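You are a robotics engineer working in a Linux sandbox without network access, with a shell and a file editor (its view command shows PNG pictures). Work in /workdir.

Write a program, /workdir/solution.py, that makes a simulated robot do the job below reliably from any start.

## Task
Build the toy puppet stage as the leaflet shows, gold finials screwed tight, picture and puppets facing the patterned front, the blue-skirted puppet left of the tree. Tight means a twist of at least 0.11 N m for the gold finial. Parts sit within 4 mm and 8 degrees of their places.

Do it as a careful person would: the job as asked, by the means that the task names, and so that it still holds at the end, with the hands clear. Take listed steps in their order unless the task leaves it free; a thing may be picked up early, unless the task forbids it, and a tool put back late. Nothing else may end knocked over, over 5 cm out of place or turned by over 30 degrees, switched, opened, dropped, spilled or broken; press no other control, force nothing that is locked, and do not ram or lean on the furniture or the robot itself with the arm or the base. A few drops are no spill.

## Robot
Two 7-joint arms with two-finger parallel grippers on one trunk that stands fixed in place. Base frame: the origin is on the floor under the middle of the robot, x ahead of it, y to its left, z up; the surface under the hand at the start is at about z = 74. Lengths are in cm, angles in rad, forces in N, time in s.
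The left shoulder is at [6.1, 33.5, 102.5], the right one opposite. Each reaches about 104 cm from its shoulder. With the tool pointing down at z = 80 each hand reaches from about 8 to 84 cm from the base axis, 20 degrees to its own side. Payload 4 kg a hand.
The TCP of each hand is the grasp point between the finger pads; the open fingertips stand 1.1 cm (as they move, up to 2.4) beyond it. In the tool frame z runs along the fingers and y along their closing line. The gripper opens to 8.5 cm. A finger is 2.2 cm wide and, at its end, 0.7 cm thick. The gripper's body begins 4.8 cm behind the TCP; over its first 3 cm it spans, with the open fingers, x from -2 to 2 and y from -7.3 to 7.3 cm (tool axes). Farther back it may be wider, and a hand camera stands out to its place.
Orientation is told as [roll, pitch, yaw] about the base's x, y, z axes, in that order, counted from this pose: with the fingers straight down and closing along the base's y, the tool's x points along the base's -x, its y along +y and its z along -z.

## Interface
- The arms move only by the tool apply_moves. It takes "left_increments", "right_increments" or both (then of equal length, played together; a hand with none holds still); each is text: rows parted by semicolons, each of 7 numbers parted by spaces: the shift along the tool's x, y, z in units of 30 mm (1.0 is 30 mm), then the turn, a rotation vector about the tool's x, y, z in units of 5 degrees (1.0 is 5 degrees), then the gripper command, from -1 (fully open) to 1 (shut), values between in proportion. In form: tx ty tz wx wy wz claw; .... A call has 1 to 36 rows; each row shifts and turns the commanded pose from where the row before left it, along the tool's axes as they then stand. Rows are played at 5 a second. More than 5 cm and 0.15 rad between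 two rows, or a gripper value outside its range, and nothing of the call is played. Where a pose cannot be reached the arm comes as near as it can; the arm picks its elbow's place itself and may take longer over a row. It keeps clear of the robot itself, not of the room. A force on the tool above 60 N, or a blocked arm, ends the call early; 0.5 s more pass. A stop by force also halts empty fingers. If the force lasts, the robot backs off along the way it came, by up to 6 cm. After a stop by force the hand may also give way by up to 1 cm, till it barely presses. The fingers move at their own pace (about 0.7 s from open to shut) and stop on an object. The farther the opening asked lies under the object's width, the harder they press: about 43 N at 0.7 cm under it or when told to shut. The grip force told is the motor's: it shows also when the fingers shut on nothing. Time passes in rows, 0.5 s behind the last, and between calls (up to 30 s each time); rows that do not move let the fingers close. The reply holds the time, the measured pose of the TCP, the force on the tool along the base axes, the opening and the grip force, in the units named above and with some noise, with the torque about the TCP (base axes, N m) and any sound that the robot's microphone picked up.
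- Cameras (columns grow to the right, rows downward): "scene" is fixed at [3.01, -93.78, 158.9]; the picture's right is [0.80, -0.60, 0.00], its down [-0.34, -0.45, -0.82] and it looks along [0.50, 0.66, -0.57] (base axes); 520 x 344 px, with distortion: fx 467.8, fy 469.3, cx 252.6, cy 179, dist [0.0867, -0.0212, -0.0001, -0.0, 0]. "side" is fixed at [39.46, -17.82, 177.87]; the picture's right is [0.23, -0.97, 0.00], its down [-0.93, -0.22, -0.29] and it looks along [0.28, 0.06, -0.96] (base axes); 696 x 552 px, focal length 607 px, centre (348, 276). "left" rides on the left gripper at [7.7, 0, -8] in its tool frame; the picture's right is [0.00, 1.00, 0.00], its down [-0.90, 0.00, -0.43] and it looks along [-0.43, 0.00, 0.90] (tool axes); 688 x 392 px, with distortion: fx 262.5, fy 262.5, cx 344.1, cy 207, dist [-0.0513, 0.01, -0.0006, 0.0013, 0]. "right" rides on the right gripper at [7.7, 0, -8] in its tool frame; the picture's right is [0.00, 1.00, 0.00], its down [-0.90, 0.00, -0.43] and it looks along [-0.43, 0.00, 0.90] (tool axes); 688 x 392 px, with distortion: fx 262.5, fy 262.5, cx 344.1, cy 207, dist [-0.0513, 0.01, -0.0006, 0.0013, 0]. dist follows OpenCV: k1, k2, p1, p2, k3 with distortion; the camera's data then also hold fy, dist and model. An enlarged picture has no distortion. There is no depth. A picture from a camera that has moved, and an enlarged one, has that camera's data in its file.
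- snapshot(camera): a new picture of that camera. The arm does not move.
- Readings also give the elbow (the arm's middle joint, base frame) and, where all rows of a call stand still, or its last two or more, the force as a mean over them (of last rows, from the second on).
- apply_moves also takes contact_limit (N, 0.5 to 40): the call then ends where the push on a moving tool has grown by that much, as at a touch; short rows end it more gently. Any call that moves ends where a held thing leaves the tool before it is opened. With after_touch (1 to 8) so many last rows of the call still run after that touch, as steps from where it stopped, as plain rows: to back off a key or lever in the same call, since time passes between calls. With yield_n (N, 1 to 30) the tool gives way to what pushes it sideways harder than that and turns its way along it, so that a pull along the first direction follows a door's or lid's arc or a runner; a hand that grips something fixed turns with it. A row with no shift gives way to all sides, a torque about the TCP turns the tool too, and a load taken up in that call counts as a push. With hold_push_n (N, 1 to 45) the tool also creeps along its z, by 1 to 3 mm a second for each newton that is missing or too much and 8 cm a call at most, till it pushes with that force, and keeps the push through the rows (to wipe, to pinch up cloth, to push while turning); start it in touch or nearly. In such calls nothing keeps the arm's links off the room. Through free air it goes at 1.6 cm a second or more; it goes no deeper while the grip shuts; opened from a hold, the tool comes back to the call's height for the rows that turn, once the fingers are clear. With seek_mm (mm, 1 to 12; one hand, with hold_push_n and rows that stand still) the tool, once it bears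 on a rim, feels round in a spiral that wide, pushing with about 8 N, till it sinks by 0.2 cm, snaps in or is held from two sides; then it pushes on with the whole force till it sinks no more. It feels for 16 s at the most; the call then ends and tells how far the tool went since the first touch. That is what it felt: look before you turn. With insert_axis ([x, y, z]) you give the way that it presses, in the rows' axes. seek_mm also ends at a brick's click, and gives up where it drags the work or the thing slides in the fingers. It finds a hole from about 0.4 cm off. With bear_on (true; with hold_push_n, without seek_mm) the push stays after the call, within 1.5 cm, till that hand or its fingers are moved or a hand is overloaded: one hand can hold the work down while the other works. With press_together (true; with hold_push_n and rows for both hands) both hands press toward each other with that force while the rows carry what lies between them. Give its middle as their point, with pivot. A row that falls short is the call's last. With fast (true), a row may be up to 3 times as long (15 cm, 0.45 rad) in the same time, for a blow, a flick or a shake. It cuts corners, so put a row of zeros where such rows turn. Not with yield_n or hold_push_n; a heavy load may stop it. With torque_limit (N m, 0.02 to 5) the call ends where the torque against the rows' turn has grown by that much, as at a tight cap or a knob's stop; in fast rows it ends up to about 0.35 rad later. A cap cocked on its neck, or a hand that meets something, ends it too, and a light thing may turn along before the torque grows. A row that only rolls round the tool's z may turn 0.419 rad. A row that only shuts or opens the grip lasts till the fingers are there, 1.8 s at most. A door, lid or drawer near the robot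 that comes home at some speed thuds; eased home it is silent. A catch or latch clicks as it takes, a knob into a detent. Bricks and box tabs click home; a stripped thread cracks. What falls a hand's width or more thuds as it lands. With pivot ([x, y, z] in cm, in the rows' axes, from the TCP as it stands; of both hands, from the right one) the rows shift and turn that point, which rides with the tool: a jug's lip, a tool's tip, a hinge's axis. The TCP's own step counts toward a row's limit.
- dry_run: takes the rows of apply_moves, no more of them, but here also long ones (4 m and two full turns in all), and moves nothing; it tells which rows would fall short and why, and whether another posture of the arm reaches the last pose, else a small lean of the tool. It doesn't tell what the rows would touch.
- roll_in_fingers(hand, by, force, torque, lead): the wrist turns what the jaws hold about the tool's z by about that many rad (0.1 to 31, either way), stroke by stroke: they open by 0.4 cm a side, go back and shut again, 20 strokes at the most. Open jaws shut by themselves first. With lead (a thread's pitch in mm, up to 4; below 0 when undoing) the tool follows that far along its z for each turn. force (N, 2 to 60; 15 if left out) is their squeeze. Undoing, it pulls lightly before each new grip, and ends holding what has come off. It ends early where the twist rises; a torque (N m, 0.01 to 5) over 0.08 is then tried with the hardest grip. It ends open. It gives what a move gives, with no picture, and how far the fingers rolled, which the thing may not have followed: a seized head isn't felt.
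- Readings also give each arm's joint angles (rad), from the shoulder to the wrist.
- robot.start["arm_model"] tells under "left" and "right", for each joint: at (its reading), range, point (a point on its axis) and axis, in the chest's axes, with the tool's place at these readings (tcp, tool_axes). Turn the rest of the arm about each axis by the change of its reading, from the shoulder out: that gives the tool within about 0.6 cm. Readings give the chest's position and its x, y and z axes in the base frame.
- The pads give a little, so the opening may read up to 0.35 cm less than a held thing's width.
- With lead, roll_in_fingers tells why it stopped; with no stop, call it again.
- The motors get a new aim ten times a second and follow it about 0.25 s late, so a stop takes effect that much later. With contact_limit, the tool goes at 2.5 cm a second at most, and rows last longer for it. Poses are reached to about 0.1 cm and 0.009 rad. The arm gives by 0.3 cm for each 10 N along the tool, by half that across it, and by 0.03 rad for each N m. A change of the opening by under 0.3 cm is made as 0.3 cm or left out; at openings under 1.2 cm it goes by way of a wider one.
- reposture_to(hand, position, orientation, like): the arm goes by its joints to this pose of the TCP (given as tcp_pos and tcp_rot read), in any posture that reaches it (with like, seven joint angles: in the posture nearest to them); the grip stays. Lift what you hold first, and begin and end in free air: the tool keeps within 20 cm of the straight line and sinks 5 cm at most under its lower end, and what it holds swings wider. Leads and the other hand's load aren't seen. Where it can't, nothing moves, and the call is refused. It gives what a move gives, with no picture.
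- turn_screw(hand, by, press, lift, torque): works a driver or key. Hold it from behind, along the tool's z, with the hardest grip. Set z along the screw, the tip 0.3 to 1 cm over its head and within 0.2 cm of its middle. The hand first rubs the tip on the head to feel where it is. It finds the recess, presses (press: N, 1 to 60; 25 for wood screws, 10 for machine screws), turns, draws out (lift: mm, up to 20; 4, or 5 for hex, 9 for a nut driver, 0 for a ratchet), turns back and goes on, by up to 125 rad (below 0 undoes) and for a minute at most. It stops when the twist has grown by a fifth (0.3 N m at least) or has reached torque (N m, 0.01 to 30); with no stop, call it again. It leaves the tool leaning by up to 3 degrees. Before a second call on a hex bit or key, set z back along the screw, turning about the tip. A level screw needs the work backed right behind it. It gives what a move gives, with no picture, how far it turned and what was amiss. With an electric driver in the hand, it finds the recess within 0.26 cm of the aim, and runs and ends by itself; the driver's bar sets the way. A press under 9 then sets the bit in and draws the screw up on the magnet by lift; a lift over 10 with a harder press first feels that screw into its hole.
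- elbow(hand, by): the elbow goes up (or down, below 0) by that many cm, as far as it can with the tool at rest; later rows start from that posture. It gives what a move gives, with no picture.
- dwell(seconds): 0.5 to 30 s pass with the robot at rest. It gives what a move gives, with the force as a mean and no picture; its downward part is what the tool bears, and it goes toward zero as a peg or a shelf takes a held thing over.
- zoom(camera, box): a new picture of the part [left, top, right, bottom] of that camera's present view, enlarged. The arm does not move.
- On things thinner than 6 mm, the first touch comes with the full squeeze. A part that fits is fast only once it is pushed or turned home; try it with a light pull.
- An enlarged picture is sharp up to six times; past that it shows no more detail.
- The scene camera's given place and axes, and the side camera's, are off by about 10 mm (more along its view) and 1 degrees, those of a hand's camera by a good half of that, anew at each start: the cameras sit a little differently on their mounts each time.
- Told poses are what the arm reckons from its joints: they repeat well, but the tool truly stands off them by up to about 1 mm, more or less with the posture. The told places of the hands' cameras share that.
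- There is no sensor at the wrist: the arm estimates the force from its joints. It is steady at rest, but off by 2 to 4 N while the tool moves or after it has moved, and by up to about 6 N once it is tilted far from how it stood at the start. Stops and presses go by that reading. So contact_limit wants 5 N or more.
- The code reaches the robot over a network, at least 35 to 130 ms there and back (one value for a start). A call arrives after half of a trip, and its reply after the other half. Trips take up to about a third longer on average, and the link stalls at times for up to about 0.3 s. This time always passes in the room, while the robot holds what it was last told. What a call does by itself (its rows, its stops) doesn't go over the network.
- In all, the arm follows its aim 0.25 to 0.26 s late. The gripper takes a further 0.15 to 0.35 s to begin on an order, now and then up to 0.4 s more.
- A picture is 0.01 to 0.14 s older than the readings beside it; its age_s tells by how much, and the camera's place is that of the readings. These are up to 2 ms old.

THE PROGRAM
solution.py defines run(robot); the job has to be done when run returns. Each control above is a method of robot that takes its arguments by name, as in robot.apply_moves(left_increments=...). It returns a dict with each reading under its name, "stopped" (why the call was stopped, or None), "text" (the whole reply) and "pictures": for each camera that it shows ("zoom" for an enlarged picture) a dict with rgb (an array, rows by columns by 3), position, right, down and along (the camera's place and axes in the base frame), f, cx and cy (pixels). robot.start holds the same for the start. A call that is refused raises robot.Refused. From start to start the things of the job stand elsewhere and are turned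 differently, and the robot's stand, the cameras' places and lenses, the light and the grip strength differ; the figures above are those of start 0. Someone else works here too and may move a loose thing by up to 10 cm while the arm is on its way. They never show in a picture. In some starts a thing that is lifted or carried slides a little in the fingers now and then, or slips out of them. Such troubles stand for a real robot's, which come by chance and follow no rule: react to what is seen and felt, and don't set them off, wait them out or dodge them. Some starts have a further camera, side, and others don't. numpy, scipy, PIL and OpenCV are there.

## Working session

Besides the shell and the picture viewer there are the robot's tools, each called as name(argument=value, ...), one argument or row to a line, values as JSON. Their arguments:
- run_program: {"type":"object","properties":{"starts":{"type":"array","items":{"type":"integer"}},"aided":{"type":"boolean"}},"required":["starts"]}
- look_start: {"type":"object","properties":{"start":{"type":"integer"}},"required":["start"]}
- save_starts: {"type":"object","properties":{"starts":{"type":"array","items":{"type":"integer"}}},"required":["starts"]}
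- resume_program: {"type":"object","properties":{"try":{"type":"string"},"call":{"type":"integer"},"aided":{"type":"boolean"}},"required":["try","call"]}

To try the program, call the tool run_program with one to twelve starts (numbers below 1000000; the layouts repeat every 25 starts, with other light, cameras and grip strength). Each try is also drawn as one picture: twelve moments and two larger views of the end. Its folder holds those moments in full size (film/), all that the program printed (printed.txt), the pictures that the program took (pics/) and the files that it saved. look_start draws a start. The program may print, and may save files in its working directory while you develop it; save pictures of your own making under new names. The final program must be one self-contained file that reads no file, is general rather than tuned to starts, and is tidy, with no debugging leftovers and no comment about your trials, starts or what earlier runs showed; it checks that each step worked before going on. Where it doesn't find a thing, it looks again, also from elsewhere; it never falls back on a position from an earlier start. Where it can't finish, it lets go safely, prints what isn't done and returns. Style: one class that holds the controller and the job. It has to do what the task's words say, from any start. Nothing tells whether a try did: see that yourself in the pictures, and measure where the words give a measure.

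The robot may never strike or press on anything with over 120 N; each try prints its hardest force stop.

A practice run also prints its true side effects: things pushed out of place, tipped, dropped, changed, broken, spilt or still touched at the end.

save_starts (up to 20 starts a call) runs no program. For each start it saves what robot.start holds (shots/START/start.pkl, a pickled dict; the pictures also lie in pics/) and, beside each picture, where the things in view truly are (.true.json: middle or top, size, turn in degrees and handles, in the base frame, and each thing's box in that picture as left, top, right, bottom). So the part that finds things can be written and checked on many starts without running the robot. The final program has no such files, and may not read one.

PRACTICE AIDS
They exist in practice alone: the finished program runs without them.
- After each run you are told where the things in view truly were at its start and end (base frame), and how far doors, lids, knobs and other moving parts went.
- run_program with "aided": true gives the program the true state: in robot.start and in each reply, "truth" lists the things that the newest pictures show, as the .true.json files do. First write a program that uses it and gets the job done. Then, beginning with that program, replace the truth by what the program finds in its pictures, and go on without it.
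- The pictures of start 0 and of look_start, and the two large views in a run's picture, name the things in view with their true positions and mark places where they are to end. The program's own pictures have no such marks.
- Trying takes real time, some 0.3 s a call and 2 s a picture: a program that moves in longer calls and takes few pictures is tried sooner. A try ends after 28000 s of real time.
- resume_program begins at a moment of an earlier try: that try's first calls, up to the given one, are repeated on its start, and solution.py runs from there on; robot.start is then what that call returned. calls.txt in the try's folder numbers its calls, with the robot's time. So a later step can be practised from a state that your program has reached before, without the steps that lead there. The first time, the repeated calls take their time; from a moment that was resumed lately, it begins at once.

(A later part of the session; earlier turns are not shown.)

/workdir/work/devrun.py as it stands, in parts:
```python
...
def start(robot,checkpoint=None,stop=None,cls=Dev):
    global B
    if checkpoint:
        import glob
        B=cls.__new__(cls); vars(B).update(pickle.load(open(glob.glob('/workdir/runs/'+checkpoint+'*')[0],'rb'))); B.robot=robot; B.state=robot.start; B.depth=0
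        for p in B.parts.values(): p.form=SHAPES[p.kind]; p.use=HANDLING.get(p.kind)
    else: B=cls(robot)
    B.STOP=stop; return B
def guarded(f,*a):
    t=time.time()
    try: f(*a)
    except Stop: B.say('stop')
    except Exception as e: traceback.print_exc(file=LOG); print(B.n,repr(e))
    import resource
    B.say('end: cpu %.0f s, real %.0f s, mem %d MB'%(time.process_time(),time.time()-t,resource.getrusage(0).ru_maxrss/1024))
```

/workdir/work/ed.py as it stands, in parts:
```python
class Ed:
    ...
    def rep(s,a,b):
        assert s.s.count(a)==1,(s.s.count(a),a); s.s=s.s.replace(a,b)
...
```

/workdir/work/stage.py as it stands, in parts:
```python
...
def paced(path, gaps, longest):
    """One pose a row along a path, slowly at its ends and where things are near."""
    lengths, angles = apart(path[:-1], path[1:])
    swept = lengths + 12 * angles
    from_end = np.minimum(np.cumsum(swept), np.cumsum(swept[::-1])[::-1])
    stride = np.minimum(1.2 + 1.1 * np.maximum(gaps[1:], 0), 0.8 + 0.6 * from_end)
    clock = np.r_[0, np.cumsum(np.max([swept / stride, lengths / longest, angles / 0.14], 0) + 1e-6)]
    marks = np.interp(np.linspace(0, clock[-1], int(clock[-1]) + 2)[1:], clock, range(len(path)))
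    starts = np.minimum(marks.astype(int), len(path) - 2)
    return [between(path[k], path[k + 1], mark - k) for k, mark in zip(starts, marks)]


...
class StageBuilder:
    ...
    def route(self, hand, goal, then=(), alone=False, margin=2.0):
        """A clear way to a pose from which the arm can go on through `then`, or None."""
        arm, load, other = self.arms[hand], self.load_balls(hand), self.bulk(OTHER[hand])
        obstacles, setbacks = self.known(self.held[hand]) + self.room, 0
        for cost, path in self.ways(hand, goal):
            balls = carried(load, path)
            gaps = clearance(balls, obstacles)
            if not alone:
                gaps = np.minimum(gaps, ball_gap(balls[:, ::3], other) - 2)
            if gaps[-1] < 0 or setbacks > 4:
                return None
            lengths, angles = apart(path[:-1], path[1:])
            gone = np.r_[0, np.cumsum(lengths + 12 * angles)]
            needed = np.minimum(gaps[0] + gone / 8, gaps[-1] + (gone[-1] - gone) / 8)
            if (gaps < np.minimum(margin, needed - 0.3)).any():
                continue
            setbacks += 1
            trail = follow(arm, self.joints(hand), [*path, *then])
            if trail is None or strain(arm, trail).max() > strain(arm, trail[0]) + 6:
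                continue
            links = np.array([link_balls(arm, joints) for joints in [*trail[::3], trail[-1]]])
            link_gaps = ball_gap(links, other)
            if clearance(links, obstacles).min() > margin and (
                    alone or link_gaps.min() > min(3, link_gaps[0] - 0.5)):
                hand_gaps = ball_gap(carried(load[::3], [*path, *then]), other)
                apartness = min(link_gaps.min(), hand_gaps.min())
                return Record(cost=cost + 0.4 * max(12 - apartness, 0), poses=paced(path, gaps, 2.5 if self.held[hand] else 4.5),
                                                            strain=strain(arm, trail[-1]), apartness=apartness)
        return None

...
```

```bash
cd /workdir && cat work/devrun.py work/off.py work/t.py work/mock.py work/mk.sh; cat solution.py
```

```text
"""development wrapper: logs, overlays, truth comparison, checkpoints"""
import os
os.environ['OMP_NUM_THREADS']=os.environ['OPENBLAS_NUM_THREADS']='1'
import sys,time,pickle,traceback,functools
import stage
from off import *
cv2.setNumThreads(1)
LOG=open('log.txt','w'); B=None; OVERLAY=True; _fit=stage.fit
def rel(T):
    f=B.parts['floor'].pose; T=T if f is None else inv(f)@T
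    return '%s %s'%(T[:3,3].round(2),np.degrees(turn_of(T)).round(1))
def vs_truth(p):
    if not B.truth or p.pose is None: return ''
    c=place(p.pose,p.form.middle); best=None
    for t in B.truth:
        if KIND.get(t['name'],[0])[0]==p.kind:
            d=c-np.array(t['centre'])
            if best is None or norm(d)<norm(best[0]): best=d,t
    if not best: return ' (no truth)'
    d,t=best; return ' err %s yaw %.0f tilt %.0f/%s'%(d.round(2),(np.degrees(heading(p.pose))-t['yaw']-90+90)%180-90,np.degrees(np.arccos(min(1,p.pose[2,2]))),t['tilt'])
def fit(freedoms,views,parts,*a,**k):
    if traceback.extract_stack()[-2].name=='trial': return _fit(freedoms,views,parts,*a,**k)
    before={p.name:p.pose.copy() for g,_,_ in freedoms for p in g}; who=traceback.extract_stack()[-2].name; heads=[]
    rec=dict(who=who,views=[v.n for v in views],freedoms=[([p.name for p in g],f.copy(),np.array(sp)) for g,f,sp in freedoms],poses={p.name:p.pose.copy() for p in parts},kinds={p.name:p.kind for p in parts},args=a[:1],truth=B.truth,tools={h:B.tool(h) for h in HANDS})
    r=_fit(freedoms,views,parts,*a,**k)
    rec['after']={p.name:p.pose.copy() for p in parts}; pickle.dump(rec,open('views/f%03d_%s.pkl'%(B.n,who),'wb'))
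    for g,_,_ in freedoms:
        p=g[0] if len(g)==1 else next((q for q in g if q.base is None),g[0])
        if p not in heads: heads.append(p)
    for p in heads:
        m=p.form.middle; B.say('fit/%s %s: fit %.2f seen %.0f moved %s %s%s'%(who,p.name,p.fit,p.seen,(place(p.pose,m)-place(before[p.name],m)).round(2),np.degrees(turn_of(p.pose@inv(before[p.name]))).round(1),vs_truth(p)))
    if OVERLAY:
        ims=[]
        for v in views:
            v.rgb=np.uint8(np.clip(v.image*B.grey[v.hand],0,255)); ims.append(draw(v,[p for p in parts if in_view(p,v)],parts)); del v.rgb
        H=max(i.shape[0] for i in ims); W=max(i.shape[1] for i in ims); ims=[np.pad(i,((0,H-i.shape[0]),(0,W-i.shape[1]),(0,0))) for i in ims]; cols=2 if len(ims)<5 else 3
        while len(ims)%cols and len(ims)>1: ims.append(ims[0]*0)
        cv2.imwrite('o%03d_%s_%s.jpg'%(B.n,who,heads[0].name.replace(' ','_')),np.vstack([np.hstack(ims[i:i+cols]) for i in range(0,len(ims),cols)]),[1,85])
    return r
stage.fit=fit
_trial=stage.trial
def trial(part,frame,*a):
    g=_trial(part,frame,*a); who=traceback.extract_stack()[-2].name
    if who not in('guesses','orient'):
        m=part.form.middle; B.say('trial/%s %s %.2f fit %.2f at %s %s'%(who,part.name,g.score,g.fit,(place(g.pose,m)-place(part.pose,m)).round(2),np.degrees(turn_of(g.pose@inv(part.pose))).round(0)))
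    return g
stage.trial=trial
class Stop(BaseException): pass
class Dev(StageBuilder):
    n=0; truth=None; depth=0; STOP=None; VERB=True
    def say(s,*a): print('%3d %6.1f %s'%(s.n,s.state['time'],' '*s.depth),*a,flush=True,file=LOG)
    def call(s,control,**k):
        s.n+=1
        try: return super().call(control,**k)
        finally:
            r=s.state
            if r.get('truth'): s.truth=r['truth']['things'] if isinstance(r['truth'],dict) else r['truth']
            if r.get('truth') and control=='zoom':
                kinds=[p.kind for p in s.held.values() if p]; vars(s).setdefault('places',{}); first=s.n<50
                for t in s.truth:
                    old=s.places.setdefault(t['name'],[])
                    if KIND.get(t['name'],[0])[0] not in kinds and all(norm(np.subtract(t['centre'],c))>.45 for c in old):
                        old.append(t['centre'])
                        if not first: s.say('TRUTH',t['name'],t['centre'],t.get('yaw'),t.get('tilt'))
            extra=[l for l in r['text'].split('\n') if l and not l.startswith(('left','right','chest','time','truth','picture')) and 'picture' not in l]
            if control!='zoom' and (r['stopped'] or extra): s.say('  >',control,(r['stopped'] or '').split(';')[0].replace('the force on the tool changed by as much as was asked','touch'),extra if not r['stopped'] else [e for e in extra if r['stopped'] not in e],*[(h,r[h+'_ft_force']) for h in HANDS if h+'_increments' in k])
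    def photo(s,hand,*a):
        v=super().photo(hand,*a); v.n=s.n; os.makedirs('views',exist_ok=True)
        pickle.dump(dict(hand=hand,pose=v.pose,f=v.f,cx=v.cx,cy=v.cy,cover=np.float16(v.cover[2::5,2::5]),grey=s.grey[hand],jpg=cv2.imencode('.jpg',np.uint8(np.clip(v.image*s.grey[hand]+.5,0,255)),[1,97,7,0x111111])[1]),open('views/%03d.pkl'%s.n,'wb')); return v
    def drive(s,hand,route):
        p=s.held[hand]; drops=vars(s).setdefault('drops',{})
        if not p or p.name not in drops: return super().drive(hand,route)
        k=drops.pop(p.name); poses=route.poses[:k+5]; steps=[inv(a)@b for a,b in zip([s.tool(hand),*poses],poses)]; op=1-2*(p.grip.width+1)/WIDEST
        rows=[' '.join('%.5f'%v for v in(*T[:3,3]/3,*np.degrees(turn_of(T))/5,op if k<=i<k+3 else 1)) for i,T in enumerate(steps)]+['0 0 0 0 0 0 1']*3
        s.say('DROP',p.name,'at row',k); s.call('apply_moves',**{hand+'_increments':';'.join(rows)}); s.say('still held'); return False
    def save(s,tag):
        d={k:v for k,v in vars(s).items() if k!='robot'}; d['state']={k:v for k,v in s.state.items() if k!='pictures'}
        pickle.dump(d,open('c%03d_%s.pkl'%(s.n,tag.replace(' ','_')),'wb'))
def traced(name,after=None,save=False):
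    f=getattr(StageBuilder,name,None)
    if f is None: return
    def g(s,*a,**k):
        tag=' '.join(x if isinstance(x,str) else x.name for x in a if isinstance(x,str) or hasattr(x,'name'))
        if save:
            s.save(name+'_'+tag)
            if s.STOP==name+' '+tag: raise Stop()
        if not after: s.say(name,tag)
        s.depth+=1
        try: r=f(s,*a,**k)
        finally: s.depth-=1
        if after: s.say(name,tag,after(s,r,*a))
        return r
    setattr(Dev,name,g)
def tips(s,r,hand,part,*a):
    F=s.parts['floor'].pose[:3,:3]; return 'tips-mouths %s part %s force %s'%(((place(part.pose,part.use.tips)-s.mouths(part))@F).round(2).tolist(),rel(part.pose),s.state[hand+'_ft_force'])
for n in('install','screw','recover','inspect'): traced(n,save=True)
for n in('enter','lower','release','park','unwind','find','pick','withdraw','retreat','search','forget'): traced(n)
traced('measure',tips)
traced('choose_grip',lambda s,r,p,*a:'%s cost %.1f at %s z %s x %s'%(r.hand,r.cost,r.grip.pose[:3,3].round(1),r.grip.pose[:3,2].round(2),r.grip.pose[:3,0].round(1)))
traced('set_jaws',lambda s,r,h,o:'%.2f -> %.2f %s'%(o,s.state[h+'_opening'],s.state[h+'_ft_force']))
traced('watch',lambda s,r,h,spots,*a:(lambda d:'%s az %.0f el %.0f d %.0f'%(r,np.degrees(np.arctan2(d[1],d[0])),np.degrees(np.arcsin(d[2]/norm(d))),norm(d)))(s.camera(h)[:3,3]-spots.mean(0)))
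traced('stroke',lambda s,r,h,p,sq,tools:'sq %.2f angle %.0f force %s'%(sq,np.degrees((len(tools)-1)*STROKE_STEP),s.state[h+'_ft_force']))
def flute_note(s,r,h,p):
    old=vars(s).get('ripple'); s.ripple=r; t=[t for t in s.truth or [] if t['name']=='gold finial' and norm(np.subtract(t['centre'],p.pose[:3,3]))<3]
    return 'turned %.0f'%np.degrees(p.turned-THREAD)+('' if old is None else ' phase %.1f coh %.2f'%(np.degrees(np.angle(np.vdot(old,r)))/FLUTES,abs(np.vdot(old,r))/norm(old)/norm(r)))+''.join(' TRUE z %.1f yaw %s'%(u['centre'][2],u['yaw']) for u in t)
traced('flutes',flute_note)
def note(*a):
    e=sys.exc_info()[1]
    if e is not None: B.say('TROUBLE',e,'<'.join(f.name for f in traceback.extract_tb(e.__traceback__)[::-1] if f.name!='g'))
    else: B.say('PRINT',*a)
    print(B.n,*a)
stage.print=note
traced('choose_stroke',lambda s,r,p,*a:'%s n %d z %s'%(r[0],len(r[2]),r[1].pose[:3,2].round(2)))
traced('guesses',lambda s,r,p,*a:' | '.join('%.2f %.2f (%.1f %.1f %.0f)'%(g.score,g.fit,*g.pose[:2,3],np.degrees(heading(g.pose))) for g in r))
traced('check',lambda s,r,h,p,*a:'sunk %s'%s.sunk(p).round(2)+'off %s'%(lambda D:(D[:3,3].round(2),np.degrees(turn_of(D)).round(1)))(inv(s.parts['floor'].pose@p.seat)@p.pose).__repr__())
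def start(robot,checkpoint=None,stop=None,cls=Dev):
    global B
    if checkpoint:
        import glob
        B=cls.__new__(cls); vars(B).update(pickle.load(open(glob.glob('/workdir/runs/'+checkpoint+'*')[0],'rb'))); B.robot=robot; B.state=robot.start; B.depth=0
        for p in B.parts.values(): p.form=SHAPES[p.kind]; p.use=HANDLING.get(p.kind)
    else: B=cls(robot)
    B.STOP=stop; return B
def guarded(f,*a):
    t=time.time()
    try: f(*a)
    except Stop: B.say('stop')
    except Exception as e: traceback.print_exc(file=LOG); print(B.n,repr(e))
    import resource
    B.say('end: cpu %.0f s, real %.0f s, mem %d MB'%(time.process_time(),time.time()-t,resource.getrusage(0).ru_maxrss/1024))
"""offline helpers"""
import pickle,json,time,sys
from stage import *
np.set_printoptions(precision=3,suppress=True,linewidth=160)
KIND={'stage floor':('floor',1.2),'grooved stage post':('post',-8.05),'black trestle':('trestle',-1.25),'painted backdrop':('backdrop',-7.4),'carved gable':('gable',-2.7),'green banana trunk':('trunk',0),'blue-skirted little puppet':('blue puppet',-3.5),'red-faced little puppet':('red puppet',-3.5),'leaf-shaped tree':('tree',-3.8),'gold finial':('finial',-1.45),'figure holder':('figure holder',1.1),'post holder':('post holder',1.1)}
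def true_parts(things):
    out=[]
    for t in things:
        if t['name'] in KIND:
            k,dz=KIND[t['name']]; T=pose(np.array(t['centre'])+dz*Z,turn(np.radians(t['yaw']+90)*Z))
            if k=='post': T=T@pose((0,0,0),turn(np.pi*Z))
            if k in('finial','gable'): T[2,3]=t['foot_top_z'][0]
            if k in('post','trestle'): T[2,3]=t['foot_top_z'][0]+1.7
            out.append(Record(name=k,kind=k,form=SHAPES[k],pose=T,fit=0,tilt=t['tilt']))
    return out
def layout(s):
    import glob
    seen=[];
    for f in glob.glob('/workdir/shots/%d/pics/*.true.json'%(s%25)):
        for t in json.load(open(f))['things']:
            if not any(t['name']==u['name'] and t['centre']==u['centre'] for u in seen): seen.append(t)
    P=true_parts(seen); by=lambda k:[p for p in P if p.kind==k]
    if not by('post holder'):
        T=by('trestle')[0].pose.copy(); T[:3,3]=np.mean([p.pose[:3,3] for p in by('post')+by('trestle')],0); P.append(Record(name='post holder',kind='post holder',form=SHAPES['post holder'],pose=T,fit=0))
    if not by('figure holder'):
        T=by('backdrop')[0].pose@pose((-6,0,1.8)); P.append(Record(name='figure holder',kind='figure holder',form=SHAPES['figure holder'],pose=T,fit=0))
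    return sorted(P,key=lambda p:(list(SHAPES).index(p.kind),p.pose[1,3]))
def mkview(p,hand,grey=None,opening=(8.5,8.5),delta=None):
    rgb=p['rgb']
    if 'dist' in p: rgb=cv2.undistort(rgb,np.array([[p['f'],0,p['cx']],[0,p['f'],p['cy']],[0,0,1]]),np.array(p['dist']))
    R=Rotation.from_matrix(np.c_[p['right'],p['down'],p['along']]).as_matrix()
    v=Record(hand=hand,pose=pose(p['position'],R),f=p['f'],cx=p['cx'],cy=p['cy'],maps=None,rgb=rgb)
    if delta is not None: v.pose=v.pose@nudge(delta)
    balls=[]
    for h,w in zip(HANDS,opening):
        b=hand_balls(w); b[:,:3]=place(pose(*p['tcp'][h]),b[:,:3]); balls.append(b)
    v.cover=robot_cover(v,np.vstack(balls),rgb.shape[:2])
    if grey is None:
        r,c,s=pixels(v,grid(np.arange(52,80,1),np.arange(-50,35,1),[74])); px=rgb[r[s],c[s]].astype(float)
        sat=np.ptp(np.log(px+10),axis=1); grey=np.median(px[sat<np.median(sat)],0)
    v.grey=grey; v.image=(rgb/grey).astype(np.float32); return v
def draw(v,parts,allparts=None,scale=1,cover=False):
    im=cv2.resize(v.rgb[...,::-1],None,fx=scale,fy=scale,interpolation=cv2.INTER_CUBIC)
    if cover:
        m=cv2.resize(np.isfinite(v.cover).astype(np.uint8),None,fx=scale,fy=scale); cv2.drawContours(im,cv2.findContours(m,cv2.RETR_LIST,cv2.CHAIN_APPROX_NONE)[0],-1,(255,0,255),1)
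    for p in parts:
        l=outline(p,v,allparts or parts); c,r,_=project(v,l.points)
        for a,b in zip(c,r): cv2.circle(im,(int(((a+.5)*scale-.5)*16),int(((b+.5)*scale-.5)*16)),14,(255,255,0),-1,cv2.LINE_AA,4)
    return im[::-1,::-1].copy() if v.pose[2,1]>0 or (abs(v.pose[2,1])<.3 and v.pose[0,1]>0) else im
def sheet(ims,cols,out='m.png'):
    H=max(i.shape[0] for i in ims); W=max(i.shape[1] for i in ims); ims=[np.pad(i,((0,H-i.shape[0]),(0,W-i.shape[1]),(0,0))) for i in ims]
    while len(ims)%cols: ims.append(ims[0]*0)
    cv2.imwrite('/workdir/work/'+out,np.vstack([np.hstack(ims[i:i+cols]) for i in range(0,len(ims),cols)]))
L=lambda f:pickle.load(open('/workdir/runs/'+f+'.pkl','rb'))
import glob
def ckpt(name):
    return Record(**pickle.load(open(sorted(glob.glob('/workdir/runs/'+name+'*'))[0],'rb')))
def loadview(run,n):
    v=Record(**pickle.load(open('/workdir/runs/%s/views/%03d.pkl'%(run,n),'rb')),maps=None); v.rgb=cv2.imdecode(v.jpg,1)
    v.cover=cv2.resize(np.float32(v.cover),v.rgb.shape[1::-1],interpolation=cv2.INTER_NEAREST); v.image=np.float32(v.rgb/v.grey); return v
import os

def loadfit(run,n,after=False):
    r=Record(**pickle.load(open(sorted(glob.glob('/workdir/runs/%s/views/f%03d_*'%(run,n)))[0],'rb')))
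    r.P={k:Record(name=k,kind=r.kinds[k],form=SHAPES[r.kinds[k]],pose=(r.after if after else r.poses)[k].copy(),fit=0,seen=0) for k in r.poses}
    r.V=[loadview(run,k) for k in r.views]; r.F=[([r.P[k] for k in g],f,sp) for g,f,sp in r.freedoms]; r.parts=list(r.P.values()); return r
from off import *
import sys
def builder(name):
    B=StageBuilder.__new__(StageBuilder); vars(B).update(vars(ckpt(name)))
    for p in B.parts.values(): p.form=SHAPES[p.kind]; p.use=HANDLING.get(p.kind)
    return B
if __name__=='__main__':
  for c in ('030_start10/c784_rec','030_start17/c674_rec'):
    B=builder(c); p=B.parts['trunk']; h='right'
    goal=B.hover(p,p.spin)@inv(p.in_hand); print(goal, B.joints(h), easiest(B.arms[h],goal), norm(wrist_of(B.arms[h],goal)))
    balls=carried(B.load_balls(h),goal)
    for o in B.known(p)+B.room: print(getattr(o,'name','room'),clearance(balls,[o]),end='; ')
    print([ (round(c,1),len(w)) for c,w in B.ways(h,goal)][:5])
    print(B.mouths(p),B.parts['floor'].pose[:3,3])
"""kinematic mock: checks planning on all layouts without pictures"""
import sys,time,copy,traceback
from off import *
import stage
class Fake:
    class Refused(Exception): pass
    def __init__(s,n):
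        s.start=pickle.load(open('/workdir/shots/%d/start.pkl'%n,'rb')); st=s.start
        chest=pose(st['chest position'],np.transpose(st['chest axes']))
        s.arms={h:arm_of(st['arm_model'][h],chest) for h in HANDS}; s.q={h:np.array(st[h+'_joint angles']) for h in HANDS}
        s.cmd={h:forward(s.arms[h],s.q[h])[0] for h in HANDS}; s.open={h:8.5 for h in HANDS}; s.t=0; s.width={h:0 for h in HANDS}; s.calls=0; s.worst=0; s.elbows=0; s.reps=0; s.wide={h:Record(**{**vars(a),'low':a.low-.1,'high':a.high+.1}) for h,a in s.arms.items()}
    def reply(s,stopped=None):
        r=dict(stopped=stopped,time=s.t,text='')
        for h in HANDS:
            T=forward(s.arms[h],s.q[h])[0]; r[h+'_tcp_pos']=T[:3,3]; r[h+'_tcp_rot']=Rotation.from_matrix(T[:3,:3]@TOOL_DOWN).as_euler('xyz'); r[h+'_joint angles']=s.q[h].copy(); r[h+'_opening']=s.open[h]; r[h+'_torque']=r[h+'_ft_force']=np.zeros(3)
        return r
    def elbow(s,hand,by):
        a=s.arms[hand]; q=s.q[hand]; s.t+=2; s.elbows+=1
        z0=forward(a,q)[1][3,2]
        for _ in range(200):
            if forward(a,q)[1][3,2]>z0+by: break
            T,P,A=forward(a,q); J=np.c_[np.cross(A,T[:3,3]-P),30*A].T; n=np.linalg.svd(J)[2][-1]*.02
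            up=[forward(a,q+k*n)[1][3,2]-P[3,2] for k in(1,-1)]
            if max(up)<.002: break
            t=follow(a,q+n*(1 if up[0]>up[1] else -1),[s.cmd[hand]])
            if t is None or (np.minimum(t[-1]-a.low,a.high-t[-1])<.07).any(): break
            q=t[-1]
        s.q[hand]=q; return s.reply()
    def reposture_to(s,hand,position,orientation,like):
        s.t+=15; s.reps+=1; s.q[hand]=np.array(like); s.cmd[hand]=forward(s.arms[hand],s.q[hand])[0]; return s.reply()
    def apply_moves(s,**kw):
        s.calls+=1
        for h in HANDS:
            if h+'_increments' not in kw: continue
            rows=[np.array(r.split(),float) for r in kw[h+'_increments'].split(';')]; assert len(rows)<=36
            for r in rows:
                assert norm(r[:3])*3<=5 and np.radians(norm(r[3:6])*5)<=(.419 if norm(r[3:5])<1e-4 else .15),r
                goal=s.cmd[h]@pose(r[:3]*3,turn(np.radians(r[3:6]*5))); tr=follow(s.wide[h],s.q[h],line(s.cmd[h],goal,.6,.025)+[goal])
                if tr is None: print('   !! falls short',h,s.q[h]); return s.reply()
                s.q[h]=tr[-1]; s.cmd[h]=goal; s.t+=max(.2,norm(r[:3])*3/2.5 if 'contact_limit' in kw else 0); s.worst=max(s.worst,strain(s.arms[h],s.q[h]))
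                w=max((1-r[6])/2*8.5,s.width[h]); 
                if abs(w-s.open[h])>.3 and len(rows)==1: s.t+=.8
                s.open[h]=w
        s.t+=.65; return s.reply()
class Mock(StageBuilder):
    def __init__(s,n):
        super().__init__(Fake(n)); s.n=n; s.state=s.robot.reply(); s.bias={h:np.zeros(3) for h in HANDS}; s.pics=0; s.log=[]
        P=layout(n); by=lambda k:[p.pose for p in P if p.kind==k]; T={k:by(k)[0] for k in('floor','post holder','figure holder','gable','trunk')}
        T['right finial'],T['left finial']=by('finial'); rng=np.random.default_rng(n)
        T['leaflet']=T['floor']@pose((rng.uniform(14,17),rng.uniform(-3,3),-2.4),turn(rng.uniform(-.15,.15)*Z)); s.T=T
    def photo(s,hand,points=None): s.pics+=1; return Record(hand=hand,pose=s.camera(hand))
    def search(s,part,views):
        part.pose=s.T[part.name].copy(); part.fit=1
        if part.packings: part.packings=[dict(part.packings[0])]; s.tidy(part)
        return True
    def stroke(s,hand,part,sq,tools):
        super().stroke(hand,part,sq,tools); part.true=min(getattr(part,'true',0)+(len(tools)-1)*STROKE_STEP,THREAD+.7)
    def flutes(s,hand,part): return np.array([np.exp(1j*FLUTES*getattr(part,'true',0))])
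    def confirm(s,*a): pass
    def choose_stroke(s,part,f):
        t=time.process_time(); r=super().choose_stroke(part,f); s.robot.width[r[0]]=2.5; s.log.append('      stroke %s n %d z %s %.1fs'%(r[0],len(r[2]),r[1].pose[:3,2].round(2),time.process_time()-t)); return r
    def spot(s,hand,part,*a): s.pics+=1
    def choose_grip(s,part):
        t=time.process_time(); p=super().choose_grip(part); s.robot.width[p.hand]=p.grip.width
        T=s.entry(part,p.spin)@p.grip.pose; T=inv(s.parts['floor'].pose)@T
        s.log.append('%-13s %-5s cost %4.1f at %s z %s cam %s  %.1fs'%(part.name,p.hand,p.cost,p.grip.pose[:3,3].round(1),T[:3,2].round(2),T[:3,0].round(1),time.process_time()-t)); return p
    def watch(s,hand,marks,earlier,needed):
        t=time.process_time(); t0=s.robot.t; ok=super().watch(hand,marks,earlier,needed); d=s.camera(hand)[:3,3]-marks.mean(0)
        s.log.append('      watch %s az %4.0f el %2.0f d %2.0f seen %.2f own %d  %.1fs cpu %.1f'%(hand,np.degrees(np.arctan2(d[1],d[0])),np.degrees(np.arcsin(d[2]/norm(d))),norm(d),s.visible(s.camera(hand)[:3,3],marks,s.robot_balls(OTHER[hand])),len(earlier),s.robot.t-t0,time.process_time()-t)+' %s doubt %.1f'%(ok,doubt([*earlier,unit(d)]))); return ok
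    def check(s,hand,part,short=0):
        f=s.parts['floor']; f.packings[0][part.name]=shifted(part.seat,short*Z); s.tidy(f)
    def release(s,hand,*a):
        s.robot.width[hand]=0; super().release(hand,*a)
def nofit(freedoms,*a,**k):
    for g,_,_ in freedoms:
        for p in g: p.fit=1; p.seen=20
stage.fit=nofit; stage.trial=lambda p,f,*a:Record(pose=f,score=1.5,fit=.7); stage.match=lambda form,views,frames,*a,**k:(0,frames[len(frames)//2]); stage.template=lambda *a,**k:0; stage.agreement=lambda *a:[1]
def note(*a):
    e=sys.exc_info()[1]
    if e is not None: print('   TROUBLE',e,'<'.join(f.name for f in traceback.extract_tb(e.__traceback__)[::-1]))
stage.print=note
if __name__=='__main__':
    for n in eval(sys.argv[1]):
        t=time.process_time(); m=Mock(n); err=''
        try: m.build()
        except Exception as e: err=repr(e)+' '+'<'.join(f.name for f in traceback.extract_tb(e.__traceback__)[::-1])+(traceback.format_exc() if not isinstance(e,RuntimeError) else '')
        if len(sys.argv)>2: print('\n'.join(m.log))
        print(n,'sim %.0f s, calls %d pics %d cpu %.0f strain %.1f elbows %d reps %d'%(m.robot.t,m.robot.calls,m.pics,time.process_time()-t,m.robot.worst,m.robot.elbows,m.robot.reps),sum(p.done for p in m.parts.values()),err,m.log[-1] if err and m.log else '',flush=True)
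#!/bin/sh
cd /workdir/work; python - <<'PY'
import glob
open('stage.py','w').write('\n\n'.join(open(f).read().strip('\n')+'\n' for f in sorted(glob.glob('src/*.py'))).replace('\n\n\n    # ----','\n\n    # ----'))
PY
import sys; sys.path.insert(0,'/workdir/work')
from devrun import *
SETS=[['right post','gable','blue puppet','trunk'],['right trestle','backdrop','trunk','left finial'],['left post','tree','gable','right finial'],['left trestle','red puppet','right finial','trunk'],['right post','backdrop','left finial'],['left post','blue puppet','right finial','gable']]
def run(robot):
    b=start(robot)
    def go():
        rng=np.random.default_rng(int(abs(robot.start['pictures']['left']['f'])*1e3)); b.survey(); F=b.parts['floor']
        for name in SETS[rng.integers(6)]:
            p=b.parts[name]; b.mouths=lambda q:place(F.pose@q.seat,q.use.mouths)
            try:
                h=b.pick(p); b.drops={name:int(rng.integers(2,5))}
                b.travel(h,[(0,b.hover(p,p.spin)@inv(p.in_hand))])
            except RuntimeError as e: b.say('got',e)
            del b.mouths
            if p.pose is not None: continue
            for h in HANDS: b.retreat(h)
            b.overlook(); b.dropped=name; b.save('fallen_'+name)
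            ts=[t for t in b.truth if KIND.get(t['name'],[0])[0]==p.kind]; b.say('FALLEN',name,p.haunts[0][:3,3].round(1),[(t['centre'],t['tilt'],t['yaw']) for t in ts])
            ts=[t for t in ts if all(norm(place(q.pose,q.form.middle)-t['centre'])>1.5 for q in b.known())]
            for h in HANDS: b.photo(h,p.haunts[0][:3,3]+block(16,16,0))
            if ts:
                for h in HANDS: b.photo(h,np.array(ts[0]['centre'])+block(*[p.form.radius]*2,1))
    guarded(go)
```

```bash
cd /workdir/work && cp -r src src_032 && python - <<'E'
from ed import Ed
with Ed('src/f_job.py') as e:
    e.rep('''                return Record(cost=cost + 0.4 * max(12 - apartness, 0), poses=paced(path, gaps, 2.5 if self.held[hand] else 4.5),
                                                            strain=strain(arm, trail[-1]), apartness=apartness)
''','''                return Record(cost=cost + 0.4 * max(12 - apartness, 0), apartness=apartness,
                              poses=paced(path, gaps, 2.5 if self.held[hand] else 4.5),
                              strain=strain(arm, trail[-1]))
''')
with Ed('src/d_arm.py') as e:
    e.rep('''    clock = np.r_[0, np.cumsum(np.max([swept / stride, lengths / longest, angles / 0.14], 0) + 1e-6)]
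''','''    rows = np.max([swept / stride, lengths / longest, angles / 0.14], 0)
    clock = np.r_[0, np.cumsum(rows + 1e-6)]
''')
E
sh mk.sh && cp stage.py ../solution.py && awk 'length>104' stage.py | wc -l; python -c "import stage"
```

```text
0
```

run_program(
  starts=[226,227,228],
)

```text
start 226: the program ran to its end; ended at 1240 s after 877 calls; force stops 0; side effects: none; picture: runs/033_start226/film.png
truly, at the start (base frame, cm): stage floor middle [67.5, -11.0, 75.2], turned -99.0 degrees; grooved stage post middle [83.2, 17.2, 84.2], turned -119.0 degrees; black trestle middle [74.4, 22.1, 77.4], turned -119.0 degrees; grooved stage post middle [78.3, 8.5, 84.2], turned 61.0 degrees; black trestle middle [69.6, 13.4, 77.4], turned -119.0 degrees; painted backdrop middle [68.0, -43.5, 81.8], turned -92.0 degrees; carved gable middle [56.1, -4.7, 76.7], turned -106.0 degrees; green banana trunk middle [47.4, -32.0, 75.4], turned -102.0 degrees; blue-skirted little puppet middle [57.0, -51.1, 79.7], turned -92.0 degrees; leaf-shaped tree middle [57.7, -34.1, 80.0], turned -92.0 degrees; red-faced little puppet middle [57.3, -42.6, 79.7], turned -92.0 degrees; gold finial middle [67.6, 27.5, 75.5], turned -78.0 degrees; gold finial middle [56.5, 21.8, 75.5], turned -81.0 degrees; figure holder middle [62.0, -43.3, 75.1], turned -92.0 degrees
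truly, at the end (base frame, cm): stage floor middle [67.6, -10.9, 75.2], turned -99.0 degrees; grooved stage post middle [73.7, 0.7, 84.4], turned -104.0 degrees; black trestle middle [65.3, -1.2, 77.6], turned -99.0 degrees; grooved stage post middle [69.7, -24.0, 84.4], turned 79.0 degrees; black trestle middle [62.4, -19.4, 77.6], turned -99.0 degrees; painted backdrop middle [71.7, -11.6, 83.8], turned -99.0 degrees; carved gable middle [71.7, -11.6, 94.1], turned -99.0 degrees; green banana trunk middle [63.9, -10.3, 79.7], turned -99.0 degrees; blue-skirted little puppet middle [64.8, -4.8, 84.6], turned -99.0 degrees; leaf-shaped tree middle [63.9, -10.3, 84.9], turned -100.0 degrees; red-faced little puppet middle [63.0, -15.8, 84.6], turned -102.0 degrees; gold finial middle [73.8, 0.8, 94.4], turned -80.0 degrees; gold finial middle [69.6, -24.1, 94.4], turned -80.0 degrees; figure holder middle [62.0, -43.3, 75.1], turned -92.0 degrees
The stage is built.

start 227: the program ran to its end; ended at 1226 s after 906 calls; force stops 0; side effects: none; picture: runs/033_start227/film.png
truly, at the start (base frame, cm): stage floor middle [67.5, -11.0, 75.2], turned -99.0 degrees; grooved stage post middle [82.8, 21.0, 84.2], turned -104.0 degrees; black trestle middle [73.1, 23.5, 77.4], turned -104.0 degrees; grooved stage post middle [80.3, 11.3, 84.2], turned 76.0 degrees; black trestle middle [70.7, 13.8, 77.4], turned -104.0 degrees; painted backdrop middle [70.7, -47.9, 81.8], turned -102.0 degrees; carved gable middle [52.7, -5.1, 76.7], turned -99.0 degrees; green banana trunk middle [47.5, -32.6, 75.4], turned -107.0 degrees; blue-skirted little puppet middle [58.6, -53.5, 79.7], turned -102.0 degrees; leaf-shaped tree middle [62.1,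 -36.8, 80.0], turned -102.0 degrees; red-faced little puppet middle [60.3, -45.1, 79.7], turned -102.0 degrees; gold finial middle [61.9, 26.4, 75.5], turned -77.0 degrees; gold finial middle [54.9, 23.7, 75.5], turned -93.0 degrees; post holder middle [76.3, 17.5, 75.1], turned -104.0 degrees; figure holder middle [64.8, -46.6, 75.1], turned -102.0 degrees
truly, at the end (base frame, cm): stage floor middle [67.6, -11.1, 75.2], turned -99.0 degrees; grooved stage post middle [73.7, 0.5, 84.5], turned -103.0 degrees; black trestle middle [65.4, -1.3, 77.6], turned -100.0 degrees; grooved stage post middle [69.7, -24.1, 84.5], turned 77.0 degrees; black trestle middle [62.3, -19.6, 77.6], turned -100.0 degrees; painted backdrop middle [71.7, -11.8, 83.8], turned -99.0 degrees; carved gable middle [71.7, -11.7, 94.1], turned -99.0 degrees; green banana trunk middle [63.9, -10.3, 79.7], turned -100.0 degrees; blue-skirted little puppet middle [64.9, -4.8, 84.6], turned -100.0 degrees; leaf-shaped tree middle [63.9, -10.3, 84.9], turned -99.0 degrees; red-faced little puppet middle [62.9, -15.9, 84.6], turned -100.0 degrees; gold finial middle [73.8, 0.6, 94.4], turned -122.0 degrees; gold finial middle [69.6, -24.2, 94.4], turned -73.0 degrees; figure holder middle [64.8, -46.6, 75.1], turned -102.0 degrees
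The stage is built.

start 228: the program ran to its end; ended at 479 s after 395 calls; force stops 0; side effects: none; picture: runs/033_start228/film.png
truly, at the start (base frame, cm): stage floor middle [67.5, -11.0, 75.2], turned -99.0 degrees; grooved stage post middle [80.1, 28.9, 84.2], turned -74.0 degrees; black trestle middle [70.4, 26.1, 77.4], turned -74.0 degrees; grooved stage post middle [82.8, 19.3, 84.2], turned 106.0 degrees; black trestle middle [73.2, 16.5, 77.4], turned -74.0 degrees; painted backdrop middle [73.3, -47.1, 81.8], turned -89.0 degrees; carved gable middle [59.6, 0.3, 76.7], turned -117.0 degrees; green banana trunk middle [48.4, -30.2, 75.4], turned -100.0 degrees; blue-skirted little puppet middle [62.8, -55.2, 79.7], turned -89.0 degrees; leaf-shaped tree middle [62.5, -38.2, 80.0], turned -89.0 degrees; red-faced little puppet middle [62.6, -46.7, 79.7], turned -89.0 degrees; gold finial middle [57.1, 13.1, 75.5], turned -127.0 degrees; gold finial middle [55.3, 25.4, 75.5], turned -66.0 degrees; figure holder middle [67.4, -47.1, 75.1], turned -89.0 degrees
truly, at the end (base frame, cm): stage floor middle [67.5, -11.0, 75.2], turned -99.0 degrees; grooved stage post middle [73.7, 0.7, 84.5], turned -99.0 degrees; black trestle middle [70.4, 26.1, 77.4], turned -74.0 degrees; grooved stage post middle [69.7, -24.0, 84.4], turned 81.0 degrees; black trestle middle [73.2, 16.5, 77.4], turned -74.0 degrees; painted backdrop middle [71.7, -11.7, 83.8], turned -100.0 degrees; carved gable middle [71.7, -11.7, 94.1], turned -100.0 degrees; green banana trunk middle [48.4, -30.2, 75.4], turned -100.0 degrees; blue-skirted little puppet middle [62.8, -55.2, 79.7], turned -89.0 degrees; leaf-shaped tree middle [62.5, -38.2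, 80.0], turned -89.0 degrees; red-faced little puppet middle [62.6, -46.7, 79.7], turned -89.0 degrees; gold finial middle [57.2, 13.1, 75.5], turned -157.0 degrees; gold finial middle [55.3, 25.4, 75.5], turned -66.0 degrees; figure holder middle [67.4, -47.1, 75.1], turned -89.0 degrees; post holder middle [76.1, 22.6, 75.1], turned -74.0 degrees
it found no way there; nothing moved
it found no way there; nothing moved
it found no way there; nothing moved
it found no way there; nothing moved
it found no way there; nothing moved
Not done: right finial, left finial, right trestle, left trestle, trunk, tree, blue puppet, red puppet
```

```bash
cd /workdir && ls runs/033_start228 && tail -n 75 runs/033_start228/calls.txt | cut -c1-220
```

```text
calls.txt
film
film.png
pics
printed.txt
solution.py
316 391.4 s zoom
317 391.5 s zoom
318 391.6 s zoom
319 391.6 s zoom
320 393.5 s apply_moves
321 396.2 s apply_moves
322 396.3 s zoom
323 396.4 s zoom
324 396.5 s zoom
325 396.6 s zoom
326 396.7 s zoom
327 401.8 s apply_moves
328 408.7 s apply_moves
329 408.8 s zoom
330 410.7 s apply_moves
331 410.8 s zoom
332 411.9 s apply_moves
333 414.3 s apply_moves
334 416.1 s apply_moves
335 417.5 s apply_moves
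336 419.4 s elbow
337 425.8 s apply_moves
338 427.2 s apply_moves
339 428.4 s apply_moves
340 434.2 s apply_moves
341 434.2 s zoom
342 434.3 s zoom
343 434.4 s zoom
344 434.5 s zoom
345 434.6 s zoom
346 434.8 s zoom
347 434.9 s zoom
348 436.1 s apply_moves
349 437.6 s apply_moves
350 438.6 s apply_moves
351 439.6 s apply_moves
352 439.7 s zoom
353 439.8 s zoom
354 439.9 s zoom
355 440.0 s zoom
356 440.1 s zoom
357 440.3 s zoom
358 440.4 s zoom
359 441.6 s apply_moves
360 443.1 s apply_moves
361 444.4 s apply_moves
362 445.4 s apply_moves
363 445.4 s zoom
364 445.5 s zoom
365 445.6 s zoom
366 445.7 s zoom
367 445.8 s zoom
368 446.0 s zoom
369 446.1 s zoom
370 447.3 s apply_moves
371 448.8 s apply_moves
372 450.1 s apply_moves
373 451.1 s apply_moves
374 451.1 s zoom
375 451.2 s zoom
376 451.3 s zoom
377 451.4 s zoom
378 451.5 s zoom
379 451.7 s zoom
380 451.8 s zoom
381 453.0 s apply_moves
382 456.1 s apply_moves
383 457.4 s apply_moves
384 458.7 s apply_moves
385 464.7 s apply_moves
386 469.9 s apply_moves
387 471.3 s apply_moves
388 472.5 s apply_moves
389 475.1 s apply_moves
390 479.3 s apply_moves
```

View /workdir/runs/033_start228/film.png

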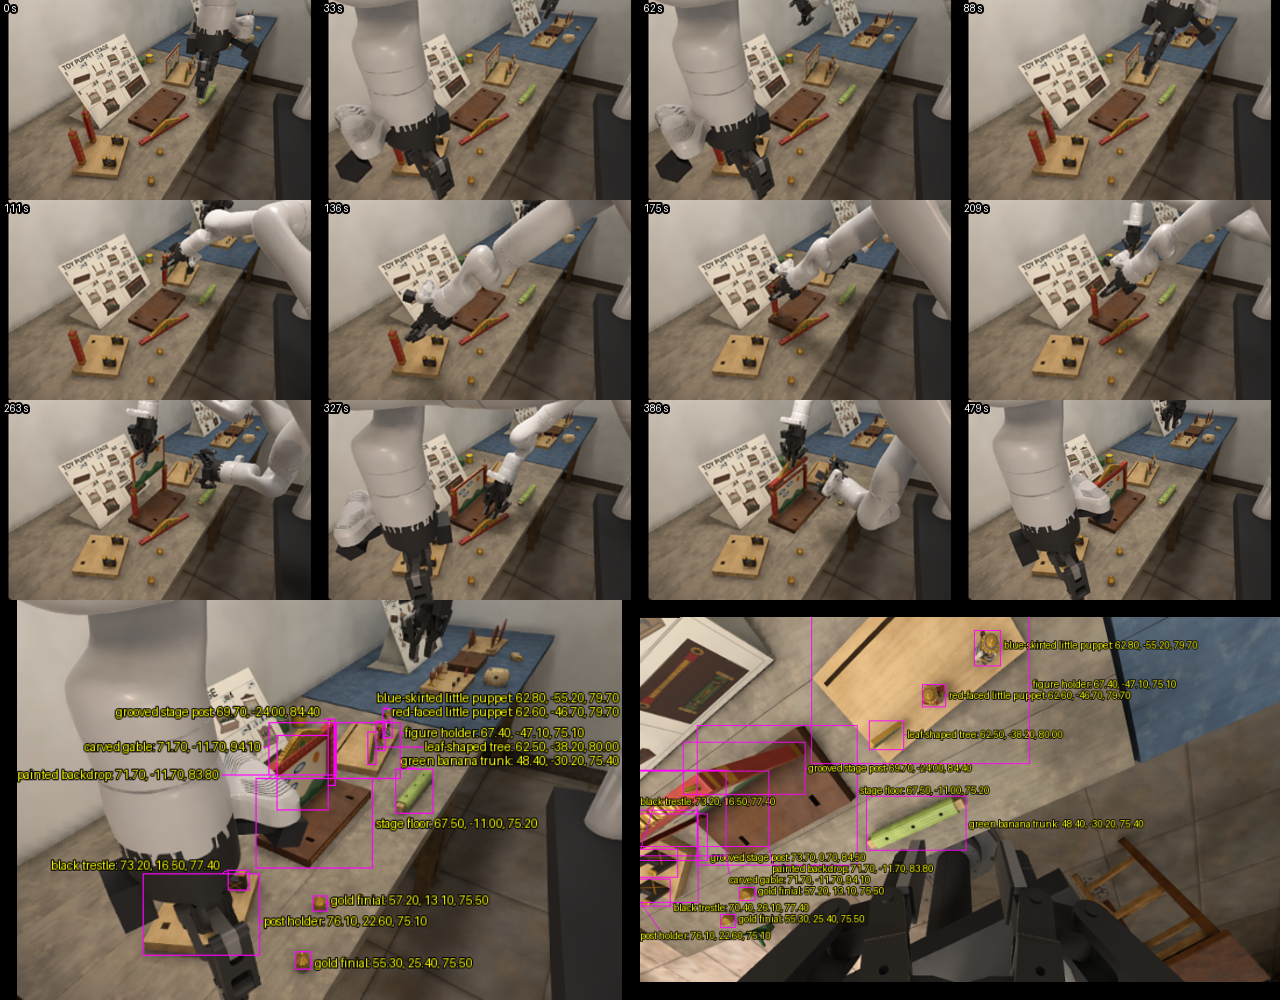

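```bash
cd /workdir && cat > solution.py <<'E'
import sys; sys.path.insert(0,'/workdir/work')
from devrun import *
def run(robot):
    b=start(robot,stop='screw right finial'); guarded(b.build)
E
cat work/ed.py; sed -n '325,390p' runs/033_start228/calls.txt | wc -l; ls runs/033_start228/pics | tail -3
```

```text
class Ed:
    def __init__(s,p): s.p='/workdir/work/'+p; s.s=open(s.p).read()
    def __enter__(s): return s
    def __exit__(s,t,*a):
        if t is None: open(s.p,'w').write(s.s)
    def rep(s,a,b):
        assert s.s.count(a)==1,(s.s.count(a),a); s.s=s.s.replace(a,b)
    def between(s,start,end,new):
        i=s.s.index(start); j=s.s.index(end,i+1) if end else len(s.s); s.s=s.s[:i]+new+s.s[j:]
66
421_zoom.png
422_zoom.json
422_zoom.png
```

run_program(
  starts=[228],
  aided=true,
)

```text
start 228: the program ran to its end; ended at 435 s after 353 calls; force stops 0; side effects: none; picture: runs/034_start228/film.png
truly, at the start (base frame, cm): stage floor middle [67.5, -11.0, 75.2], turned -99.0 degrees; grooved stage post middle [80.1, 28.9, 84.2], turned -74.0 degrees; black trestle middle [70.4, 26.1, 77.4], turned -74.0 degrees; grooved stage post middle [82.8, 19.3, 84.2], turned 106.0 degrees; black trestle middle [73.2, 16.5, 77.4], turned -74.0 degrees; painted backdrop middle [73.3, -47.1, 81.8], turned -89.0 degrees; carved gable middle [59.6, 0.3, 76.7], turned -117.0 degrees; green banana trunk middle [48.4, -30.2, 75.4], turned -100.0 degrees; blue-skirted little puppet middle [62.8, -55.2, 79.7], turned -89.0 degrees; leaf-shaped tree middle [62.5, -38.2, 80.0], turned -89.0 degrees; red-faced little puppet middle [62.6, -46.7, 79.7], turned -89.0 degrees; gold finial middle [57.1, 13.1, 75.5], turned -127.0 degrees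; gold finial middle [55.3, 25.4, 75.5], turned -66.0 degrees; figure holder middle [67.4, -47.1, 75.1], turned -89.0 degrees
truly, at the end (base frame, cm): stage floor middle [67.6, -11.0, 75.2], turned -99.0 degrees; grooved stage post middle [73.8, 0.7, 84.5], turned -99.0 degrees; black trestle middle [70.4, 26.1, 77.4], turned -74.0 degrees; grooved stage post middle [69.7, -24.0, 84.5], turned 80.0 degrees; black trestle middle [73.2, 16.5, 77.4], turned -74.0 degrees; painted backdrop middle [71.7, -11.6, 83.8], turned -99.0 degrees; carved gable middle [71.8, -11.6, 94.1], turned -100.0 degrees; green banana trunk middle [48.4, -30.2, 75.4], turned -100.0 degrees; blue-skirted little puppet middle [62.8, -55.2, 79.7], turned -89.0 degrees; leaf-shaped tree middle [62.5, -38.2, 80.0], turned -89.0 degrees; red-faced little puppet middle [62.6, -46.7, 79.7], turned -89.0 degrees; gold finial middle [57.1, 13.2, 75.5], turned -158.0 degrees; gold finial middle [55.3, 25.4, 75.5], turned -66.0 degrees; figure holder middle [67.4, -47.1, 75.1], turned -89.0 degrees; post holder middle [76.1, 22.6, 75.1], turned -74.0 degrees
295 it found no way there; nothing moved
307 it found no way there; nothing moved
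320 it found no way there; nothing moved
332 it found no way there; nothing moved
344 it found no way there; nothing moved
353 Not done: right finial, left finial, right trestle, left trestle, trunk, tree, blue puppet, red puppet
```

```bash
cd /workdir && grep -n "install right finial" runs/034_start228/log.txt | head -1; awk '/install right finial/{f=1} f' runs/034_start228/log.txt | grep -v "fit/confirm" | cut -c1-200 | head -50; ls runs/034_start228/c*
```

```text
243:282  345.9  install right finial
282  345.9  install right finial
282  345.9   pick right finial
282  345.9    choose_grip right finial right cost 2.1 at [0.  0.  2.9] z [ 0.  0. -1.] x [ 1. -0.  0.]
282  345.9    park left
286  361.7    guesses right finial 1.67 0.77 (57.0 13.1 -69)
286  361.7    fit/spot right finial: fit 0.70 seen 8 moved [-0. -0. -0.] [-0.   0.   0.4] err [-0.13  0.01 -0.04] yaw -32 tilt 0/0
288  363.7    guesses right finial 1.60 0.76 (57.0 13.1 -105)
288  363.7    fit/spot right finial: fit 0.70 seen 8 moved [0. 0. 0.] [-0.   0.  -0.2] err [-0.13 -0.03 -0.04] yaw -68 tilt 0/0
291  369.2    set_jaws right 0.00 -> 2.52 [-0.8, 0.6, -0.3]
293  372.4   unwind right
293  372.4    park right
295  378.8  TROUBLE it found no way there; nothing moved _answer<call<call<call<unwind<travel<install<persist
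295  378.8  recover 
295  378.8   retreat left
295  378.8   retreat right
296  380.3    park right
305  388.7   find 
305  388.7  install right finial
305  388.7   unwind right
305  388.7    park right
307  390.8  TROUBLE it found no way there; nothing moved _answer<call<call<call<unwind<travel<install<persist
307  390.8  recover 
307  390.8   retreat left
307  390.8   retreat right
308  392.2    park right
318  395.9   find 
318  395.9  install right finial
318  395.9   unwind right
318  395.9    park right
320  397.9  TROUBLE it found no way there; nothing moved _answer<call<call<call<unwind<travel<install<persist
320  397.9  recover 
320  397.9   retreat left
320  397.9   retreat right
321  399.4    park right
330  401.5   find 
330  401.5  install right finial
330  401.5   unwind right
330  401.5    park right
332  403.6  TROUBLE it found no way there; nothing moved _answer<call<call<call<unwind<travel<install<persist
332  403.6  recover 
332  403.6   retreat left
332  403.6   retreat right
333  405.1    park right
342  407.2   find 
342  407.2  install right finial
342  407.2   unwind right
342  407.2    park right
344  409.2  TROUBLE it found no way there; nothing moved _answer<call<call<call<unwind<travel<install<persist
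344  409.2  withdraw left
344  409.2   retreat left
runs/034_start228/c047_install_right_post.pkl
runs/034_start228/c086_install_left_post.pkl
runs/034_start228/c129_install_backdrop.pkl
runs/034_start228/c201_install_gable.pkl
runs/034_start228/c282_install_right_finial.pkl
runs/034_start228/c295_recover_.pkl
runs/034_start228/c305_install_right_finial.pkl
runs/034_start228/c307_recover_.pkl
runs/034_start228/c318_install_right_finial.pkl
runs/034_start228/c320_recover_.pkl
runs/034_start228/c330_install_right_finial.pkl
runs/034_start228/c332_recover_.pkl
runs/034_start228/c342_install_right_finial.pkl
runs/034_start228/calls.txt
```

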